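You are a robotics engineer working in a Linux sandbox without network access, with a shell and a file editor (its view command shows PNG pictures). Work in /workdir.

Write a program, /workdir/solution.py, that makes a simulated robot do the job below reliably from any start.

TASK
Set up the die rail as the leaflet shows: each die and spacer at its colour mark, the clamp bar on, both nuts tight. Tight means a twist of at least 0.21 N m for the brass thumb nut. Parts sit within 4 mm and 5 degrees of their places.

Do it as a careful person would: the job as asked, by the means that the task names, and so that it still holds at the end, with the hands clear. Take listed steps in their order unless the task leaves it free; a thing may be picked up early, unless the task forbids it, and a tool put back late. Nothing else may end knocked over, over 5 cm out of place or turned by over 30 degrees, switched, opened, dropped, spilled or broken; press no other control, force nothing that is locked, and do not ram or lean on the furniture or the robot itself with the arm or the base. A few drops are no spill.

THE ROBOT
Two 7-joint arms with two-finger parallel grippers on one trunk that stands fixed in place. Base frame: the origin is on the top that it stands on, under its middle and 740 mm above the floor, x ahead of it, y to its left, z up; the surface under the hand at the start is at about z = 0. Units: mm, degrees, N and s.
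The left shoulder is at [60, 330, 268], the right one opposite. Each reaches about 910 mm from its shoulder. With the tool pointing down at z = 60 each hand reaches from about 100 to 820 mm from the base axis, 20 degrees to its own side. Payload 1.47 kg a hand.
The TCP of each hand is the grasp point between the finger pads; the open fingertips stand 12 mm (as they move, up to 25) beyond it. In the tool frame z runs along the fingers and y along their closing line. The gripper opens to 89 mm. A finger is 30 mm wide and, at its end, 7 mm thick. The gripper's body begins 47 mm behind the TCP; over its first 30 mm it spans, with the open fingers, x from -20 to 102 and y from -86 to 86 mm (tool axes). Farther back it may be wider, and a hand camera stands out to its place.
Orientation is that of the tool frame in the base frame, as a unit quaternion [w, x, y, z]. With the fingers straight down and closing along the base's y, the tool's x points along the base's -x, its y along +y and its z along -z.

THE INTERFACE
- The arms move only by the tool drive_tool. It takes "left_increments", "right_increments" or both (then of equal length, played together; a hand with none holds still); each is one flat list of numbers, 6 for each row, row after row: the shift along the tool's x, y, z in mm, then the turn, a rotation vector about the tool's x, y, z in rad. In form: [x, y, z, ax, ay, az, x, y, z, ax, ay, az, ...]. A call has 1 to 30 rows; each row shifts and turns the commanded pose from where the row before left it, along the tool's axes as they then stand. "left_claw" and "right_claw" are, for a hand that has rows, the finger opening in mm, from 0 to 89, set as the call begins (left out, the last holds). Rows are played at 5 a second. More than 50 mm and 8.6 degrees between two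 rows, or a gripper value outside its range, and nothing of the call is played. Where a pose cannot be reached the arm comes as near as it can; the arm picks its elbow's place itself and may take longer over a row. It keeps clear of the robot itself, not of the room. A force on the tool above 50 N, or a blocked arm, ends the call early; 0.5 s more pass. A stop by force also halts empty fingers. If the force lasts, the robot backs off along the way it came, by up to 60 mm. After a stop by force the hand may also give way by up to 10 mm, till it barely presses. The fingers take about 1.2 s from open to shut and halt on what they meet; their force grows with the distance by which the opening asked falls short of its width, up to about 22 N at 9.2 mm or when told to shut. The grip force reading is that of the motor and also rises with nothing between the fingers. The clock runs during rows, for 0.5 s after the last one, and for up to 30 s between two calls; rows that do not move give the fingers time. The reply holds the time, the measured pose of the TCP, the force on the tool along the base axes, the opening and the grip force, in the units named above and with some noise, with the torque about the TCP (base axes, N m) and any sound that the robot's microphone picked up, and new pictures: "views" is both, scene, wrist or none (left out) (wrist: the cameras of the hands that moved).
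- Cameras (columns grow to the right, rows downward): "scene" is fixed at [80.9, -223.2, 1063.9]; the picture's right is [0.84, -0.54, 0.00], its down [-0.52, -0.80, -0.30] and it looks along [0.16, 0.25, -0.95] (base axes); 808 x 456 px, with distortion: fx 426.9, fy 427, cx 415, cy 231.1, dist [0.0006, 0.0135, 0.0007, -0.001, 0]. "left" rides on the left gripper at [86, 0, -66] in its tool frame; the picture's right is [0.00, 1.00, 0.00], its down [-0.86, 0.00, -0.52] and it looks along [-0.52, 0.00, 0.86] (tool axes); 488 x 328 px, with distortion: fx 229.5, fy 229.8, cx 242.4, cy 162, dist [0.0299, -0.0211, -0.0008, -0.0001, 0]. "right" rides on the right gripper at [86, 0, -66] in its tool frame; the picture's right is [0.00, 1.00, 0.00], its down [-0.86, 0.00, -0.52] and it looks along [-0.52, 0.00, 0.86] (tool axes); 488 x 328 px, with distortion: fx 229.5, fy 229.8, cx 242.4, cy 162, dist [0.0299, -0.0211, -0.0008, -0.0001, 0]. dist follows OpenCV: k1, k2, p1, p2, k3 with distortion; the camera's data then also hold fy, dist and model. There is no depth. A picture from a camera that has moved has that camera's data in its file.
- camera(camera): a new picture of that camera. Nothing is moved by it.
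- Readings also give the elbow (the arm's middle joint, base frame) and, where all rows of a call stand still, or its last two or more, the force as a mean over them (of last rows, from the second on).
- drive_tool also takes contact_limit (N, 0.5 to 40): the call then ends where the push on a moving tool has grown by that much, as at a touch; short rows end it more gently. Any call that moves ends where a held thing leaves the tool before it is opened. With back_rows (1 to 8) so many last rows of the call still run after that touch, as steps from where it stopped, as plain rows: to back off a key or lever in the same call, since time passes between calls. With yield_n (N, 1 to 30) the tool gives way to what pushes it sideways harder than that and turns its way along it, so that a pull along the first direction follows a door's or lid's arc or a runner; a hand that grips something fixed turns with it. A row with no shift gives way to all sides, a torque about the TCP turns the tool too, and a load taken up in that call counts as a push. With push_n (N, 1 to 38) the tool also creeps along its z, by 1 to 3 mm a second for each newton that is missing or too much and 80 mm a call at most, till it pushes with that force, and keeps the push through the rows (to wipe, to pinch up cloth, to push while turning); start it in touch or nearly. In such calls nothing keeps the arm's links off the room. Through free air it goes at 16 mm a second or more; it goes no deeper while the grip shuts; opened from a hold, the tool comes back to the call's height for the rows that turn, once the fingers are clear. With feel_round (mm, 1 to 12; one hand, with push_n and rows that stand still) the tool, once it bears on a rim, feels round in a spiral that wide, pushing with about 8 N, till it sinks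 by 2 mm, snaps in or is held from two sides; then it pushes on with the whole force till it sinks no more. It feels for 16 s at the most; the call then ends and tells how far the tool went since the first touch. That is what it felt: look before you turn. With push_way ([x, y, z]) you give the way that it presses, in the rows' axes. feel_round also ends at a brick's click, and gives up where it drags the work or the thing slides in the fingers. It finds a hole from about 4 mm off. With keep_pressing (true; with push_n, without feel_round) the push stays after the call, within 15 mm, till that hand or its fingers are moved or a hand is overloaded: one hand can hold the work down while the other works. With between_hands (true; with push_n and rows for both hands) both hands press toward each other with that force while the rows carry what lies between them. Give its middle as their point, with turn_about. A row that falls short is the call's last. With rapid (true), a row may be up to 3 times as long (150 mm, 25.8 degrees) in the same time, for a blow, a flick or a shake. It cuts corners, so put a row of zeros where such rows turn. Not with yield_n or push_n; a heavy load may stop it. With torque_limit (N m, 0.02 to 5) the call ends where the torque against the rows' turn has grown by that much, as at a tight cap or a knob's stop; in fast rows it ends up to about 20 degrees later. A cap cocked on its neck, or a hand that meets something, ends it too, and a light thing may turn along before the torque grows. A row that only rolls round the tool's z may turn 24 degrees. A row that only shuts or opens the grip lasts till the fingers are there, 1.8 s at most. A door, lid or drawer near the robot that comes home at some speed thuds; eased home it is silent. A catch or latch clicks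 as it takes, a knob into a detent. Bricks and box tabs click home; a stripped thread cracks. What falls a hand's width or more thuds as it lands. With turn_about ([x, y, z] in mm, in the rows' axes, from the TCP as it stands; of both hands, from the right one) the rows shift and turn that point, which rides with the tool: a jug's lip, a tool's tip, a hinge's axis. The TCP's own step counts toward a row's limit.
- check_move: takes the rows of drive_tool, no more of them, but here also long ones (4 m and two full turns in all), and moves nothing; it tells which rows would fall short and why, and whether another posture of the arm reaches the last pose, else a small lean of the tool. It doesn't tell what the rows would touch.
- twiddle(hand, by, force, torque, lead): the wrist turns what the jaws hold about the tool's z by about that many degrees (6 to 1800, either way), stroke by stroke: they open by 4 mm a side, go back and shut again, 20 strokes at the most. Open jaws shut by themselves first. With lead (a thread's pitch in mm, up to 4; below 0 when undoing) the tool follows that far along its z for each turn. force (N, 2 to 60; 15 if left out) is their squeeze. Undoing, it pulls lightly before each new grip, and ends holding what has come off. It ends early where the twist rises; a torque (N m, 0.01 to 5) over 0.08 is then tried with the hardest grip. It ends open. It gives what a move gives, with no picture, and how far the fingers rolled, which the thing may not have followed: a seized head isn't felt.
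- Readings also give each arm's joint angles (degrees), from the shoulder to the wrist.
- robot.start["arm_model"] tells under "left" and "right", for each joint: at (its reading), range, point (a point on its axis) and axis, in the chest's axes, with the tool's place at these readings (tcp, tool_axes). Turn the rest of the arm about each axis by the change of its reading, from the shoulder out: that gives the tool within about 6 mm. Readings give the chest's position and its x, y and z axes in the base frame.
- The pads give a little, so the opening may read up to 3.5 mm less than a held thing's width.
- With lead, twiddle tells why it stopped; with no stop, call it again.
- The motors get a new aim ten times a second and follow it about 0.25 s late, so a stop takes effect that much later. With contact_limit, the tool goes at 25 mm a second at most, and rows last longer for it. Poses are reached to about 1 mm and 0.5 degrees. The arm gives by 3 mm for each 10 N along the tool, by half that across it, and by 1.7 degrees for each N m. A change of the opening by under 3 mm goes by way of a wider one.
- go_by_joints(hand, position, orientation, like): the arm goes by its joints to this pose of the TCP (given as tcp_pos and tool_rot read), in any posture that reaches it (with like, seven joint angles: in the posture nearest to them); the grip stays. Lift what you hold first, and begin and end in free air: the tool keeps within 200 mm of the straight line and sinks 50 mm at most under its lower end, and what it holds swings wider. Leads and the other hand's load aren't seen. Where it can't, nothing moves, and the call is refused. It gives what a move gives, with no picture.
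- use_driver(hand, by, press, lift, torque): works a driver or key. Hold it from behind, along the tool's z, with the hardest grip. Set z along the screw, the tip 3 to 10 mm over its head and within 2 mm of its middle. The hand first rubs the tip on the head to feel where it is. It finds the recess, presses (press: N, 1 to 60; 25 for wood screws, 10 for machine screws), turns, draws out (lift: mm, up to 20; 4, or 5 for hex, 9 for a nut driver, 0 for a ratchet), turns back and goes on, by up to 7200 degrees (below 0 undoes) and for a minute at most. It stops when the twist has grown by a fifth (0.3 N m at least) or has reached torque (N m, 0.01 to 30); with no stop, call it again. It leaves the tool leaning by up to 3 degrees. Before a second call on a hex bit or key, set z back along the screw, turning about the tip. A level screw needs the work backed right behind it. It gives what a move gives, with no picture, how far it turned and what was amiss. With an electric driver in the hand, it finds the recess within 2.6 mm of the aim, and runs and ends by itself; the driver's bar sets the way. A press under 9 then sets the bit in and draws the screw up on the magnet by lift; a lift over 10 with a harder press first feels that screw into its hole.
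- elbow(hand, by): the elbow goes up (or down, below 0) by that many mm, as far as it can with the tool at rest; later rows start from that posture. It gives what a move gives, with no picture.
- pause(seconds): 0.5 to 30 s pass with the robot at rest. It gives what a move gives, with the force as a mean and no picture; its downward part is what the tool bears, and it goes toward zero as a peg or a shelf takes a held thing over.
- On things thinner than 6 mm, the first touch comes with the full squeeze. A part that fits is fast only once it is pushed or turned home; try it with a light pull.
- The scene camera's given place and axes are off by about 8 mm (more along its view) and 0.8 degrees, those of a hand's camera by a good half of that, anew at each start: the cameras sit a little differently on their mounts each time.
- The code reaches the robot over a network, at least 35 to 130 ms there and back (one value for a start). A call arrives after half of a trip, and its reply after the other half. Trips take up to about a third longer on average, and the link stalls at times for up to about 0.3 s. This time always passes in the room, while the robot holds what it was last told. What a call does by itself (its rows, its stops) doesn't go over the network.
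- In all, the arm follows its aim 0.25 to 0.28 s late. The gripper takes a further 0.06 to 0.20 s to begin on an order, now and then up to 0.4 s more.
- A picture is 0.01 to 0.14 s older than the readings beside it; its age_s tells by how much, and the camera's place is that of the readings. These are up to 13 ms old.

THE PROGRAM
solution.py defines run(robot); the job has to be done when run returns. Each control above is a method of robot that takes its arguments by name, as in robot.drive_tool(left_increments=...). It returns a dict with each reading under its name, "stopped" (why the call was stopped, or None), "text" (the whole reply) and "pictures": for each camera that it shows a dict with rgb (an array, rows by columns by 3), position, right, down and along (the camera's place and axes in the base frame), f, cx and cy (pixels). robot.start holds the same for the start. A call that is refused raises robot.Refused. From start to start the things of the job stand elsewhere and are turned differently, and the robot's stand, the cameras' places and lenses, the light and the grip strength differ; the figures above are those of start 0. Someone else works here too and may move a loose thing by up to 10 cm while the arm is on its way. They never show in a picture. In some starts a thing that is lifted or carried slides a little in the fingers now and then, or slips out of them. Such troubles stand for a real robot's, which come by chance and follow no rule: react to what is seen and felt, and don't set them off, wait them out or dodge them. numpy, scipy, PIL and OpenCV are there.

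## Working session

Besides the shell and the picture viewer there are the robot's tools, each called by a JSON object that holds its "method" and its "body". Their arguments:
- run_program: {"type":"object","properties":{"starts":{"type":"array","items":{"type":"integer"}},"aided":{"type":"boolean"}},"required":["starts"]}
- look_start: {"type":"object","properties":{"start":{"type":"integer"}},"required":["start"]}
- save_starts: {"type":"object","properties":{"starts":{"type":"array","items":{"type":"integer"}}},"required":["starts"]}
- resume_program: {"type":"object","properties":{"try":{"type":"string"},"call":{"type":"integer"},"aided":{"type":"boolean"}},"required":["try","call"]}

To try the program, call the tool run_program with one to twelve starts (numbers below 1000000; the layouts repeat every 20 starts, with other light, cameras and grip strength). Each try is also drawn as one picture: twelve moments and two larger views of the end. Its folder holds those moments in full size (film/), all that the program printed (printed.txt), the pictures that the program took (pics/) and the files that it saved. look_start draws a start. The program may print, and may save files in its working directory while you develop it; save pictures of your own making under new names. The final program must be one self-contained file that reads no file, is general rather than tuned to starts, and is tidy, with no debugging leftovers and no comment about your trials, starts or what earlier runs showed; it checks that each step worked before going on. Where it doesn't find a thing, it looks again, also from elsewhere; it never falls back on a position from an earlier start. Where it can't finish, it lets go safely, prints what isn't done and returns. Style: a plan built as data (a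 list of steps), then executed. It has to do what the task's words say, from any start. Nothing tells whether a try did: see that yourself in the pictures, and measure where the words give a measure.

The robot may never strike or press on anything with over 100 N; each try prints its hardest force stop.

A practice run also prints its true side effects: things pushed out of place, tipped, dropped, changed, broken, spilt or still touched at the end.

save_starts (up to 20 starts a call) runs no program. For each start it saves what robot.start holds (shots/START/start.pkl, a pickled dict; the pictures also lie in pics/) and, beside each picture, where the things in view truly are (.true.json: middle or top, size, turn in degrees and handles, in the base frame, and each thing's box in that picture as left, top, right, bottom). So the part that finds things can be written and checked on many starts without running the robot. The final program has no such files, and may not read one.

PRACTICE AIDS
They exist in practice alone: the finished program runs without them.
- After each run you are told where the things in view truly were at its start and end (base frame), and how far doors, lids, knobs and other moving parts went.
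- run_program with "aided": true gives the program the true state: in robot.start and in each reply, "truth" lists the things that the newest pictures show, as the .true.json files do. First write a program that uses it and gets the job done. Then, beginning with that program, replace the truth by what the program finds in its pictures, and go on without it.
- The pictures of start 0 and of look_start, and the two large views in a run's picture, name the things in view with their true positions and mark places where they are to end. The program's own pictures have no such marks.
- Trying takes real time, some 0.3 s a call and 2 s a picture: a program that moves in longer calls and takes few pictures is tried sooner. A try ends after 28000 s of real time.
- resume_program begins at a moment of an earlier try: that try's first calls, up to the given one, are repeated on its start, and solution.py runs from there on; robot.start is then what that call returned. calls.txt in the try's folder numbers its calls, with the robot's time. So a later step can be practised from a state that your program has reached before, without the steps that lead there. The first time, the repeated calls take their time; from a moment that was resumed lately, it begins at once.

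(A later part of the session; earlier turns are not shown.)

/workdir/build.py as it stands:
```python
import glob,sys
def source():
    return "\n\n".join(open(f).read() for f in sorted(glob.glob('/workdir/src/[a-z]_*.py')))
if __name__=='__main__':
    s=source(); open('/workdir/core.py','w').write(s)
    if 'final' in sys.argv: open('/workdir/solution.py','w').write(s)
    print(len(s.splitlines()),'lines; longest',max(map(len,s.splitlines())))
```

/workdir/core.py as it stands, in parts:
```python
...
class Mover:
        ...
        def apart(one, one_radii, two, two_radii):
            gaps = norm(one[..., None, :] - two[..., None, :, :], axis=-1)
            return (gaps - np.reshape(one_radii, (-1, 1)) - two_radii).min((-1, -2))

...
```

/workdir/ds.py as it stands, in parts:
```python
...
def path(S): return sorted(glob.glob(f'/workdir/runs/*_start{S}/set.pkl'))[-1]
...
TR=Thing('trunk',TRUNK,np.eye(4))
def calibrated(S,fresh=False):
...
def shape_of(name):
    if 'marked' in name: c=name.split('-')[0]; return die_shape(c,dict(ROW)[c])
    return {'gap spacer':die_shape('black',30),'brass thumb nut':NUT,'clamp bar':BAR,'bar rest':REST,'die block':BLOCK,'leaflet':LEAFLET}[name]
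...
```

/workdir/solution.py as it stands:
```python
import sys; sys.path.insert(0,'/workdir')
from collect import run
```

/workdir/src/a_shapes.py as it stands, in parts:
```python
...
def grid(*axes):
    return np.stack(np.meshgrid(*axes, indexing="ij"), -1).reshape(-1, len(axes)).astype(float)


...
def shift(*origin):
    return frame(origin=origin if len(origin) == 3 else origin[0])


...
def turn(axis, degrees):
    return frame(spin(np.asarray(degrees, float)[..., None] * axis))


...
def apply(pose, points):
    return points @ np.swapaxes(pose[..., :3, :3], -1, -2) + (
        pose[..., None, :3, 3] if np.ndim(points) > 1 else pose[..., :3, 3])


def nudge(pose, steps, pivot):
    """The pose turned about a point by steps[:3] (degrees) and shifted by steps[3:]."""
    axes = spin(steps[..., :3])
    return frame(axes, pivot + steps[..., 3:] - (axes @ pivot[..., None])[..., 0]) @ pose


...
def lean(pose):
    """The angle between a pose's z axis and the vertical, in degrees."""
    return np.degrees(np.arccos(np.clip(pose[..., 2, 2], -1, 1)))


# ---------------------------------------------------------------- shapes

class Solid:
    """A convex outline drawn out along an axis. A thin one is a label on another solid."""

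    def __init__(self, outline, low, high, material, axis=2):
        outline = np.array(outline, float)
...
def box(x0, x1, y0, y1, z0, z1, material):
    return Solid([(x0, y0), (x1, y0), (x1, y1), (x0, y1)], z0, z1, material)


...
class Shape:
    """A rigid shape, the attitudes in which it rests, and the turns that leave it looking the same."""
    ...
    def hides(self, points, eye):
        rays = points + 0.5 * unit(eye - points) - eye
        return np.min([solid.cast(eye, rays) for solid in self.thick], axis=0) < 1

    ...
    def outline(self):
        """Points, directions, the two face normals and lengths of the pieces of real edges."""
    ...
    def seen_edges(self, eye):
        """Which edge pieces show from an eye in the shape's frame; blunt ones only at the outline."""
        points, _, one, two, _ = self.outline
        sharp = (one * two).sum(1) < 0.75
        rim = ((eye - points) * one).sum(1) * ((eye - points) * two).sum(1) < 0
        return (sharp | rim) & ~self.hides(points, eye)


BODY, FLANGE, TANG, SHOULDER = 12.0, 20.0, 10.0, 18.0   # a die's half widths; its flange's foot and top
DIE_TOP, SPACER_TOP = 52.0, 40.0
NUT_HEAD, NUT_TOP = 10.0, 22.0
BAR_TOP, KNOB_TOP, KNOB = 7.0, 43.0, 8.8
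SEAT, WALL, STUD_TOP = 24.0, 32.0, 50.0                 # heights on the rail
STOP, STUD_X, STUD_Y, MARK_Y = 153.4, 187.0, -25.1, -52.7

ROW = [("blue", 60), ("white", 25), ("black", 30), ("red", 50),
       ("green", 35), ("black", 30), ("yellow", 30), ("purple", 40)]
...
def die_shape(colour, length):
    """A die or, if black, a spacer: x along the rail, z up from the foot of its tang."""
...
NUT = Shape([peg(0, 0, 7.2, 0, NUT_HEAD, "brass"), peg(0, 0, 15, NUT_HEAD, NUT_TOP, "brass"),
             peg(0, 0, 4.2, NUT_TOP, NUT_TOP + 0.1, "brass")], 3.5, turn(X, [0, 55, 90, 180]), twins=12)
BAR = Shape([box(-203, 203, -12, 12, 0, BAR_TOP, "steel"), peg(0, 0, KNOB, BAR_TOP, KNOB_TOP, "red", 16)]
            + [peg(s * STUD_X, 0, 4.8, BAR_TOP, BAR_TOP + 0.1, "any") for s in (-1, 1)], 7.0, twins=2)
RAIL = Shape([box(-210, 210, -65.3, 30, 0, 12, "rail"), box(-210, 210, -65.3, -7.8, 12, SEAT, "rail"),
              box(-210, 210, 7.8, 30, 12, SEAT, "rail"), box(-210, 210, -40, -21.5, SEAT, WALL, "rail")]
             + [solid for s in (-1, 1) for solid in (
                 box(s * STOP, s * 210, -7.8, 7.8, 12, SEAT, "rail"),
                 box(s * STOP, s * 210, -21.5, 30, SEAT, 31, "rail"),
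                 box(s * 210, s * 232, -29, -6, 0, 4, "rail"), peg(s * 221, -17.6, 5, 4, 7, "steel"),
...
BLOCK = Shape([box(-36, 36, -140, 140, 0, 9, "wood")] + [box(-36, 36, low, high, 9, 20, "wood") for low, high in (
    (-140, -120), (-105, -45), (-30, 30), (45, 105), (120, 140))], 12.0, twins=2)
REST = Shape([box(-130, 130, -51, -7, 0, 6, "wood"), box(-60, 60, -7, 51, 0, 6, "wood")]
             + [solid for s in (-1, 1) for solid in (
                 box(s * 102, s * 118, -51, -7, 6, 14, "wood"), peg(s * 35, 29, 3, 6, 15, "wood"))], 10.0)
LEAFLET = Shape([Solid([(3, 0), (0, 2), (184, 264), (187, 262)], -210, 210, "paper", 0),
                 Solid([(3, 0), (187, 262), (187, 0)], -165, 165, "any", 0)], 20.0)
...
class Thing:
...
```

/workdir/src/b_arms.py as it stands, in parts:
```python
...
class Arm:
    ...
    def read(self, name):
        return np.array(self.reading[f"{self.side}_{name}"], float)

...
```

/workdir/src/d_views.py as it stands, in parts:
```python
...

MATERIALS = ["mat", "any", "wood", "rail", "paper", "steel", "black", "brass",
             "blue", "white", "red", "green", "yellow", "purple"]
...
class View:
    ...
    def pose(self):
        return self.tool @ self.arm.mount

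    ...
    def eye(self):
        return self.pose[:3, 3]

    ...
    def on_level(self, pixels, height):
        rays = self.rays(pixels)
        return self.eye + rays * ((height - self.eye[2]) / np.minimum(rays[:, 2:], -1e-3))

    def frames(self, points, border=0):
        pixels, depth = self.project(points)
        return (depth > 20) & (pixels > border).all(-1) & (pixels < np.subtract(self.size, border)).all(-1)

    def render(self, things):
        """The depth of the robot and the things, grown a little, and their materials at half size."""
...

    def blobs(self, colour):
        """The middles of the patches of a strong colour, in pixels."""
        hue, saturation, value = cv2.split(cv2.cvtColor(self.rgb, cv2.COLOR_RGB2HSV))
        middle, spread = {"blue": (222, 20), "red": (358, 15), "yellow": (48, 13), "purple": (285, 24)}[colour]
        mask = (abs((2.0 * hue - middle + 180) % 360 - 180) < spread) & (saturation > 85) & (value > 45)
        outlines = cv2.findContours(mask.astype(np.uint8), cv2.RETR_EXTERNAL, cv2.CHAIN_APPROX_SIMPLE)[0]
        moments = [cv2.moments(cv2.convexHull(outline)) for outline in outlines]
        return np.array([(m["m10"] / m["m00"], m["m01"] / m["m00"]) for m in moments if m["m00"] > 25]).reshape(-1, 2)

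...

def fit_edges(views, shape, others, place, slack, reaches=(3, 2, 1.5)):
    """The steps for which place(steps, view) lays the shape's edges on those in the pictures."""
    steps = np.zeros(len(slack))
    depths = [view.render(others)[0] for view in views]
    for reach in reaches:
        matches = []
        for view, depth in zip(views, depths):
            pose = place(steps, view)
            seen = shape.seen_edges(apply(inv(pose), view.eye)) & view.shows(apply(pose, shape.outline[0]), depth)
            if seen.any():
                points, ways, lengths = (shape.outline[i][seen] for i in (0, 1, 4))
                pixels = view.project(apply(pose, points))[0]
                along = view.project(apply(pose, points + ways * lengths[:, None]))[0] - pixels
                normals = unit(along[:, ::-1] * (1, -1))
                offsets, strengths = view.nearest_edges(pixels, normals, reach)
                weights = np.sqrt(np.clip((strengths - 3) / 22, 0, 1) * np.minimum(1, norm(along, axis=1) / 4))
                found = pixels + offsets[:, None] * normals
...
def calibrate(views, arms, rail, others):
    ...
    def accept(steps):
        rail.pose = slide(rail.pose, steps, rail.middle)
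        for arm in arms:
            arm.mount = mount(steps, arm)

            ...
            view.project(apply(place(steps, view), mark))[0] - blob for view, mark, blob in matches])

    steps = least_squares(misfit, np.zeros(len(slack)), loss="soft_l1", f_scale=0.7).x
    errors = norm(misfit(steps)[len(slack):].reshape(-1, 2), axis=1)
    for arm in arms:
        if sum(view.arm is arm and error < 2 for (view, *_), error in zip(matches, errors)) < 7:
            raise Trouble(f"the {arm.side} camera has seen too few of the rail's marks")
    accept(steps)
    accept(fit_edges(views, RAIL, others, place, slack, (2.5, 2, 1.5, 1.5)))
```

```bash
cd /workdir && python3 - <<'E'
s=open('src/d_views.py').read()
old=s[s.index("MATERIALS = ["):s.index("LINK = ")]
new='''# How each material looks next to the mat: clusters of (share, middle, spread) in the logarithms of
# red over green, blue over green and brightness. Upright steel and black faces mirror the mat.
LOOKS = {
    "any": [],
    "mat": [(0.94, (0, 0, 0), (0.024, 0.02, 0.19)), (0.06, (0.02, 0.01, -0.55), (0.035, 0.025, 0.35))],
    "wood": [(0.7, (0.28, 0.08, 0.66), (0.03, 0.03, 0.22)), (0.3, (0.28, 0.04, -0.17), (0.05, 0.04, 0.3))],
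    "rail": [(0.75, (0.23, 0.21, -0.32), (0.025, 0.025, 0.38)), (0.25, (0.13, 0.14, -1.4), (0.1, 0.09, 0.4))],
    "paper": [(1, (0.24, 0.09, 0.36), (0.025, 0.03, 0.42))],
    "steel": [(0.6, (0.25, 0.15, 0.08), (0.028, 0.027, 0.45)), (0.15, (0.25, 0.13, -0.27), (0.08, 0.11, 0.3)),
              (0.25, (0.06, 0.03, -0.56), (0.045, 0.03, 0.22))],
    "black": [(0.4, (0.23, 0.16, -0.46), (0.025, 0.022, 0.25)), (0.6, (0.19, 0.1, -1.18), (0.075, 0.04, 0.28))],
    "brass": [(0.65, (0.45, -0.76, -0.03), (0.05, 0.16, 0.33)), (0.2, (0.28, -0.73, -0.77), (0.09, 0.32, 0.25)),
              (0.15, (0.27, -0.37, 0.74), (0.06, 0.18, 0.2))],
    "blue": [(0.6, (-0.15, 0.63, -0.53), (0.1, 0.06, 0.36)), (0.4, (0.03, 0.5, -0.33), (0.07, 0.07, 0.34))],
    "white": [(1, (0.23, 0.1, 0.35), (0.025, 0.03, 0.37))],
    "red": [(0.5, (1.13, 0.06, -0.68), (0.17, 0.04, 0.28)), (0.5, (0.92, 0.1, -0.06), (0.2, 0.035, 0.3))],
    "green": [(0.55, (-0.32, -0.27, -0.33), (0.09, 0.06, 0.37)), (0.45, (-0.57, -0.42, -0.8), (0.09, 0.05, 0.25))],
    "yellow": [(0.6, (0.43, -1.0, -0.52), (0.04, 0.21, 0.27)), (0.4, (0.39, -0.59, 0.07), (0.04, 0.16, 0.33))],
    "purple": [(0.6, (0.69, 0.78, -0.3), (0.08, 0.09, 0.35)), (0.4, (0.52, 0.57, -0.2), (0.08, 0.1, 0.33))]}
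MATERIALS = list(LOOKS)
'''
s=s.replace(old,new)
s=s.replace('''    def blobs(self, colour):''','''    def tints(self):
        """Each pixel's colour next to the mat's, in the terms of LOOKS."""
        pixels = self.rgb[::4, ::4].reshape(-1, 3).astype(np.float32)
        red, green, blue = pixels.T
        mat = pixels[(green > 1.06 * red) & (green > 1.03 * blue) & (green > 50)]
        mat = np.median(mat, axis=0) if len(mat) > 200 else np.float32([85, 108, 91])
        logs = cv2.log(self.rgb.astype(np.float32) + 8) - np.log(mat + 8)
        return cv2.split(cv2.transform(logs, np.array([[1, -1, 0], [0, -1, 1], [1 / 3, 1 / 3, 1 / 3]])))

    @lru_cache(100)
    def likeness(self, material):
        """The logarithm of each pixel's likelihood if it shows this material."""
        tints, density = self.tints(), np.full(self.rgb.shape[:2], 0.02, np.float32)
        for share, middle, spread in LOOKS[material]:
            squares = sum(((tint - m) / s) ** 2 for tint, m, s in zip(tints, middle, spread))
            density += float(share / 15.75 / np.prod(spread)) * np.exp(-0.5 * squares.clip(0, 50))
        return np.log(density).astype(np.float16)

    def grain(self):
        """For each pixel, how clearly an edge runs there, times the cosine and sine of twice its direction."""
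        image = cv2.GaussianBlur(np.sqrt(self.rgb.astype(np.float32)), (0, 0), 0.7)
        across, down = (cv2.Sobel(image, -1, *order) for order in ((1, 0), (0, 1)))
        xx, yy, xy = (cv2.transform(product, np.ones((1, 3))) for product in (across ** 2, down ** 2, across * down))
        return cv2.merge([(yy - xx) / (xx + yy + 8), -2 * xy / (xx + yy + 8)])

    def blobs(self, colour):''')
open('src/d_views.py','w').write(s)
s=open('src/a_shapes.py').read()
s=s.replace('''        return (sharp | rim) & ~self.hides(points, eye)
''','''        return (sharp | rim) & ~self.hides(points, eye)

    @cached_property
    def sights(self):
        """Which skin points and edge pieces show from each of the DIRECTIONS."""
        eyes = self.middle + DIRECTIONS * (170 + self.radius)
        return (np.array([~self.hides(self.skin[0], eye) for eye in eyes]),
                np.array([self.seen_edges(eye) for eye in eyes]))
''')
s=s.replace('''# ---------------------------------------------------------------- shapes

''','''# ---------------------------------------------------------------- shapes

DIRECTIONS = (turn(Z, 137.508 * np.arange(200)) @ turn(Y, np.degrees(np.arccos(np.linspace(-1, 1, 200)))))[:, :3, 2]


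''')
open('src/a_shapes.py','w').write(s)
E
cat > src/e_match.py <<'E'
# ---------------------------------------------------------------- matching shapes

class Evidence:
    """What some pictures say about the poses of one shape, with the other things standing where they are."""

    def __init__(self, views, shape, others):
        self.views, self.shape, self.others = views, shape, others
        materials, self.layer = np.unique(shape.skin[3], return_inverse=True)
        self.sharp, self.blurred = [], {}
        for view in views:
            depth, behind = view.render(others)
            usual = np.full(depth.shape, -9, np.float32)
            for index in np.unique(behind):
                where = cv2.resize(cv2.dilate(np.uint8(behind == index), None), view.size)
                usual = np.where(where, np.maximum(usual, view.likeness(MATERIALS[index])), usual)
            unclear = np.isin(behind, [MATERIALS.index("any"), MATERIALS.index("paper")])
            trust = cv2.resize(np.float32(1 - unclear), view.size)
            odds = [np.tanh((view.likeness(name) - usual) / 4) * trust * (name != "any") for name in materials]
            self.sharp.append((depth, np.vstack(odds).astype(np.float32), view.grain()))

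    def maps(self, blur):
        """Each view's depth, the odds for the shape's materials, and edges, blurred by so many pixels."""
        if blur not in self.blurred:
            self.blurred = {blur: [(depth, cv2.GaussianBlur(odds, (0, 0), blur),
                                    cv2.GaussianBlur(grain, (0, 0), blur) * (0.6 + 0.4 * blur))
                                   for depth, odds, grain in self.sharp]}
        return self.blurred[blur]

    def terms(self, poses, blur, count):
        """For each pose: the area in view, how much of it has the right colours, and the length of matching edges."""
        shape, shuffle = self.shape, np.random.default_rng(0).permutation
        skin, rim = shuffle(len(shape.skin[0]))[:count], shuffle(len(shape.outline[0]))[:count]
        points, normals, areas = (np.float32(part[skin]) for part in shape.skin[:3])
        pieces, ways, lengths = (np.float32(shape.outline[i][rim]) for i in (0, 1, 4))
        skin_shows, rim_shows = shape.sights[0][:, skin], shape.sights[1][:, rim]
        middles = apply(poses, shape.middle)
        result = np.zeros((3, len(poses)))
        for view, (depth, odds, grain) in zip(self.views, self.maps(blur)):
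            framed = np.flatnonzero(view.frames(middles, -0.8 * shape.radius))
            for rows in np.array_split(framed, 1 + len(framed) * count // 60000) if len(framed) else ():
                lens = np.float32(view.projection @ poses[rows]).transpose(1, 0, 2)
                eyes = np.float32(np.einsum("nab,na->nb", poses[rows, :3, :3], view.eye - poses[rows, :3, 3]))
                sector = ((eyes - shape.middle) @ DIRECTIONS.T).argmax(1)

                def look_up(places):
                    u, v, z = lens[..., :3] @ places.T + lens[..., 3:]
                    z = np.maximum(z, 20)
                    u, v = u / z, v / z
                    return u, v, z, cv2.remap(depth, u, v, cv2.INTER_NEAREST) + 3 > z

                u, v, z, free = look_up(points)
                facing = np.maximum(eyes @ normals.T - (points * normals).sum(1), 0)
                weight = facing * areas * (free & skin_shows[sector]) * (4e4 / (z * z * z))
                votes = cv2.remap(odds, u, v + np.float32(self.layer[skin] * len(depth)), cv2.INTER_LINEAR)
                result[:2, rows] += weight.sum(1), (weight * votes).sum(1)

                u, v, z, free = look_up(pieces)
                du, dv, dz = lens[..., :3] @ ways.T
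                du, dv = du - u * dz, dv - v * dz
                edges = cv2.remap(grain, u, v, cv2.INTER_LINEAR)
                along = ((du * du - dv * dv) * edges[..., 0] + 2 * du * dv * edges[..., 1]) / (np.hypot(du, dv) + 1)
                result[2, rows] += (along * lengths * (free & rim_shows[sector]) * (175 / (z * z))).sum(1)
        return result * np.array([[len(shape.skin[0]) / len(skin)]] * 2 + [[len(shape.outline[0]) / len(rim)]])

    def score(self, poses, blur=0.7, count=400):
        _, colours, edges = self.terms(poses, blur, count)
        sunk = np.maximum(0, -1 - apply(poses, self.shape.corners)[..., 2].min(-1))
        return (colours + 3 * edges) * np.exp(-sunk / 25)

    def best(self, poses, blur, count, keep, apart=(8, 15)):
        """The best poses that differ from each other by so many mm or degrees."""
        scores, chosen = self.score(poses, blur, count), []
        middles = apply(poses, self.shape.middle)
        while len(chosen) < keep and np.isfinite(scores.max()):
            chosen.append(scores.argmax())
            agree = np.einsum("nab,tab->nt", poses[:, :3, :3], (poses[chosen[-1]] @ self.shape.twins)[:, :3, :3]).max(1)
            scores[(norm(middles - middles[chosen[-1]], axis=1) < apart[0])
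                   & (agree > 1 + 2 * np.cos(np.radians(apart[1])) - 1e-6)] = -np.inf
        return poses[chosen]

    def climb(self, poses, spread, blurs=(2, 2, 2, 1.2, 1.2, 1.2, 0.7, 0.7), basis=np.eye(6), count=150):
        """Improve each pose by ever smaller random steps; returns the poses, best first, and their scores."""
        random = np.random.default_rng(1)
        for i, blur in enumerate(blurs):
            steps = random.normal(size=(len(poses), 48, len(basis))) @ basis * spread * 0.72 ** i
            steps[:, 0] = 0
            middles = apply(poses, self.shape.middle)
            trials = nudge(poses[:, None], steps, middles[:, None])
            ranks = np.argsort(-self.score(trials.reshape(-1, 4, 4), blur, count).reshape(len(poses), -1))[:, :5]
            poses = nudge(poses, np.array([0.4, 0.25, 0.15, 0.12, 0.08]) @ np.take_along_axis(
                steps, ranks[..., None], 1), middles)
        scores = self.score(poses)
        return poses[np.argsort(-scores)], np.sort(scores)[::-1]

    def agreement(self, pose):
        """The area in view, in square mm as seen from 200 mm, and the mean vote on it, from -1 to 1."""
        area, colours, _ = self.terms(pose[None], 0.7, 600)[:, 0]
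        return area, colours / (area + 1)

    def polish(self, pose, basis=np.eye(6)):
        pivot = apply(pose, self.shape.middle)
        steps = fit_edges(self.views, self.shape, [depth for depth, *_ in self.sharp],
                          lambda trial, _: nudge(pose, trial @ basis, pivot), np.full(len(basis), 2.0))
        return nudge(pose, steps @ basis, pivot)


ON_TABLE = np.eye(6)[2:5]       # the steps that leave a thing standing as it does


def spread_out(attitudes, places, yaws):
    return (shift(places)[:, None, None] @ turn(Z, yaws)[:, None] @ attitudes).reshape(-1, 4, 4)


def find_flat(evidence, places, yaws, step):
    """The pose and score of a large thing that stands upright near one of these places."""
    poses = evidence.best(spread_out(evidence.shape.rests[:1], places, yaws), 4, 50, 5, (30, 10))
    poses, scores = evidence.climb(poses, np.array([0, 0, 3, step, step, 0]), basis=ON_TABLE, count=300)
    return evidence.polish(poses[0], ON_TABLE), scores[0]


def find_places(evidence, places):
    """The likeliest middles of a small part, among these places."""
    shape = evidence.shape
    poses = evidence.best(spread_out(shape.rests[[0, 2]], places, [0, 60, 120]), 4, 36, 3, (45, 180))
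    return apply(poses, shape.middle)


def find_attitude(evidence, middle, reach=6.0, keep=8):
    """The pose and score of a small part in any attitude, its middle near a point."""
    shape = evidence.shape
    centred = shift(-shape.middle)
    tilts = grid([0, 34, 68, 103, 140, 180], [0] if shape is NUT else [0, -35, 35])
    attitudes = np.vstack([turn(Y, tilts[:, 1]) @ turn(X, tilts[:, 0]), turn(Y, [90])]) @ centred
    poses = spread_out(attitudes, middle[None], np.arange(0, 360, 15))
    poses = (shift(reach * np.vstack([np.zeros(3), np.eye(3), -np.eye(3)]))[:, None] @ poses).reshape(-1, 4, 4)
    poses, scores = evidence.climb(evidence.best(poses, 2, 80, keep, (30, 25)), np.array([7, 7, 7, 3, 3, 3]))
    return poses[0], scores[0]


def settled(shape, pose):
    """The pose in the resting attitude that it is close to, or None."""
    for rest in (shape.rests[:, None] @ shape.twins).reshape(-1, 4, 4):
        tip = np.cross(pose[:3, :3] @ rest[2, :3], Z)
        if pose[2, :3] @ rest[2, :3] > np.cos(np.radians(5)):
            return nudge(pose, np.r_[np.degrees(tip), 0, 0, 0], apply(pose, shape.middle))
    return None
E
python3 - <<'E'
s=open('/workdir/src/d_views.py').read()
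s=s.replace("def fit_edges(views, shape, others, place, slack, reaches=(3, 2, 1.5)):","def fit_edges(views, shape, depths, place, slack, reaches=(2.5, 2, 1.5)):")
s=s.replace("    depths = [view.render(others)[0] for view in views]\n    for reach","    for reach")
s=s.replace("""    matches = []
    for view in views:
        depth = view.render(others)[0]
""","""    matches = []
    for view in views:
        depth = view.render(others)[0]
""")
s=s.replace("accept(fit_edges(views, RAIL, others, place, slack, (2.5, 2, 1.5, 1.5)))","accept(fit_edges(views, RAIL, [view.render(others)[0] for view in views], place, slack, (2.5, 2, 1.5, 1.5)))")
s+='''

def find_table(views):
    """The table's top, from where the pictures show the mat."""
    points = np.vstack([view.on_level(4 * np.argwhere(cv2.erode(
        np.uint8(view.likeness("mat")[::4, ::4] > 3), None))[:, ::-1], 0) for view in views])
    cells = np.unique(np.round(points[norm(points, axis=1) < 1300, :2] / 10), axis=0) * 10
    bounds = []
    for values in cells.T:
        levels, counts = np.unique(values, return_counts=True)
        bounds += list(levels[counts >= 12][[0, -1]] + (-5, 5))
    return Shape([box(*bounds, -200, -8, "mat")], 500.0)
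'''
open('/workdir/src/d_views.py','w').write(s)
E
cat > t6.py <<'E'
import sys,time; sys.path.insert(0,'/workdir')
from ds import *
def err(t,thing):
    c=thing.middle-t['centre']; y=np.degrees(np.arctan2(thing.pose[1,0],thing.pose[0,0]))
    return '%s %s dyaw %.1f tilt %.0f/%d'%(thing.name,c.round(1),(y-t['yaw']+90)%180-90,lean(thing.pose),t['tilt'])
def near(truth,thing):
    return min([t for t in truth if shape_of(t['name']) is thing.shape],key=lambda t:norm(thing.middle-t['centre']))
def survey(S):
    views,truth,arms,rail=calibrated(S); vs=[v for v in views if v.tag in('survey','rail')]
    t0=time.time(); table=Thing('table',find_table(vs),np.eye(4)); print(S,'table',table.shape.solids[0].low,table.shape.solids[0].high,round(time.time()-t0,1))
    known=[table,TR,rail]; y0=rail.pose[1,3]; x0=rail.pose[0,3]
    jobs=[('leaflet',LEAFLET,grid(np.arange(520,720,15),y0+np.arange(-150,150,20),[0]),np.arange(-100,-79,10),8),
      ('block',BLOCK,grid(np.arange(100,600,20),y0+np.arange(180,520,16),[0]),np.arange(-120,-59,10),8),
      ('block',BLOCK,grid(np.arange(100,600,20),y0-np.arange(180,520,16),[0]),np.arange(-120,-59,10),8),
      ('bar',BAR,grid(x0+np.arange(40,220,8),y0+np.arange(-140,140,14),[0,14]),np.arange(-114,-65,4),4),
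      ('rest',REST,grid(x0+np.arange(70,200,10),y0+np.arange(-120,120,14),[0]),np.arange(-106,-73,8),5)]
    for name,shape,places,yaws,step in jobs:
        t0=time.time(); ev=Evidence(vs,shape,known); t1=time.time(); pose,sc=find_flat(ev,places,yaws,step); th=Thing(name,shape,pose); known.append(th)
        print('  ',err(near(truth,th),th),round(sc),np.array(ev.agreement(pose)),'t %.1f %.1f'%(t1-t0,time.time()-t1))
    lo,hi=table.shape.solids[0].low,table.shape.solids[0].high
    places=grid(np.arange(lo[0]+20,hi[0],12),np.arange(lo[1]+20,hi[1],12),[4])
    for name,shape in [(c,die_shape(c,dict(ROW)[c])) for c in('blue','red','purple','yellow','green')]+[('nut',NUT)]*2+[('white',die_shape('white',25))]+[('spacer',die_shape('black',30))]*2:
        t0=time.time(); ev=Evidence(vs,shape,known); t1=time.time(); ms=find_places(ev,places); t2=time.time()
        res=[find_attitude(ev,m,keep=3) for m in ms]; pose,sc=max(res,key=lambda r:r[1]); th=Thing(name,shape,pose); known.append(th)
        print('  ',err(near(truth,th),th),[round(r[1]) for r in res],np.array(ev.agreement(pose)),'t %.1f %.1f %.1f'%(t1-t0,t2-t1,time.time()-t2),flush=True)
    pickle.dump([(t.name,t.pose) for t in known[3:]]+[('table',np.c_[lo,hi].ravel())],open(f'tmp/surv{S}.pkl','wb'))
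if __name__=='__main__':
    for S in map(int,sys.argv[1:]): survey(S)
E
export OMP_NUM_THREADS=1 OPENBLAS_NUM_THREADS=1; python3 build.py;  python3 t6.py 19 > tmp/u.txt & python3 t6.py 4; wait; cat tmp/u.txt
```

```text
1020 lines; longest 120
4 table [ -85. -705. -200.] [725. 485.  -8.] 0.3
   leaflet [-2. -8. -1.] dyaw 0.2 tilt 0/0 49937 [64803.29     0.64] t 1.7 1.4
   block [ 0.1 -0.   0. ] dyaw 0.4 tilt 0/0 30668 [27068.07     0.94] t 1.9 1.8
   block [-0.  -0.2  0. ] dyaw -0.4 tilt 0/0 25241 [22354.59     0.96] t 1.4 1.2
   bar [-0.2  0.2 -0.5] dyaw 0.0 tilt 0/0 63917 [55190.94     0.92] t 1.5 2.9
   rest [-0.3  0.1 -0.5] dyaw 0.0 tilt 0/0 45431 [36532.11     0.93] t 1.5 1.9
   blue [-0.9  0.   0.9] dyaw -1.0 tilt 6/0 [9132, 3841, 1829] [9354.6     0.63] t 1.7 1.6 1.8
   red [-358.8   87.5    8. ] dyaw -25.2 tilt 1/103 [5958, 4574, 2029] [16611.7      0.19] t 1.8 1.7 1.9
   purple [ 2.3 -1.2  1.2] dyaw -4.6 tilt 36/36 [5936, 1888, 420] [6269.87    0.58] t 1.9 1.8 1.7
   yellow [1.5 0.6 2. ] dyaw -0.9 tilt 2/0 [5352, 1828, 2629] [8743.21    0.21] t 2.1 1.7 1.7
   green [-0.   0.4  0.5] dyaw -1.4 tilt 0/0 [3191, 1612, 1336] [3802.17    0.49] t 1.9 1.6 1.4
   nut [ 0.4  0.  -0. ] dyaw 4.9 tilt 2/0 [3859, 2484, 363] [3433.69    0.75] t 1.9 1.7 1.1
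   nut [-0.1  0.7  0.2] dyaw 21.6 tilt 4/0 [2484, 363, 168] [2323.3     0.71] t 2.0 1.4 1.0
   white [-4.1  2.6  6. ] dyaw -63.3 tilt 103/90 [1661, 1799, 1555] [2251.69    0.73] t 1.9 1.8 1.7
   spacer [2.  0.7 1.4] dyaw -88.8 tilt 16/34 [2111, 1811, 940] [2423.19    0.79] t 2.3 1.7 1.2
   spacer [-0.1  0.1  0. ] dyaw -1.5 tilt 2/0 [1811, 960, 34] [1646.6     0.83] t 2.0 1.1 1.6
19 table [-125. -555. -200.] [675. 635.  -8.] 0.2
   leaflet [-0.6 -5.6 -1. ] dyaw -0.1 tilt 0/0 66681 [92496.54     0.63] t 2.2 1.6
   block [-0.2  0.1  0. ] dyaw 0.1 tilt 0/0 26822 [24096.66     0.93] t 1.5 2.0
   block [-0.3 -0.9  0. ] dyaw 0.5 tilt 0/0 30389 [27160.67     0.94] t 1.4 1.3
   bar [-0.4 -0.2 -0.5] dyaw 0.0 tilt 0/0 61327 [54005.45     0.91] t 1.5 2.6
   rest [-0.3 -0.3 -0.5] dyaw 0.1 tilt 0/0 41858 [36027.96     0.91] t 1.5 1.7
   blue [0.2 0.3 1.2] dyaw 0.5 tilt 35/34 [10209, 5429, 3817] [9000.24    0.7 ] t 1.6 1.7 1.7
   red [-308.4  234.6    3.8] dyaw 28.9 tilt 9/0 [5349, 4451, 2804] [18707.19     0.09] t 1.8 1.7 1.5
   purple [-1.2 -0.6  0.4] dyaw -1.5 tilt 34/34 [5896, 2156, 2058] [6031.12    0.67] t 1.7 1.8 1.6
   yellow [3.5 2.4 5.6] dyaw -3.5 tilt 3/0 [4136, 2916, 2301] [8956.25    0.13] t 2.0 1.7 1.8
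   green [ 0.7 -0.3  0.5] dyaw -0.6 tilt 1/0 [4467, 2759, 1982] [6663.9     0.33] t 2.0 1.7 2.0
   nut [-0.1 -0.4 -0.1] dyaw -88.3 tilt 1/0 [4089, 3488, 144] [3790.98    0.73] t 2.2 1.4 1.3
   nut [ 0. -0.  0.] dyaw -77.8 tilt 3/0 [3488, 144, 209] [3129.22    0.72] t 2.2 1.3 1.1
   white [-165.4 -186.6   -3.2] dyaw 16.8 tilt 105/0 [2336, 1472, 399] [4781.22    0.4 ] t 1.9 2.0 1.8
   spacer [ 1.  -5.6  9.3] dyaw -4.2 tilt 44/90 [866, 1384, 1385] [3473.6     0.25] t 2.3 1.4 1.2
   spacer [ 0.5 -0.9 -0.5] dyaw -1.8 tilt 1/0 [866, 1384, 295] [1239.3     0.83] t 2.1 1.5 1.1
```

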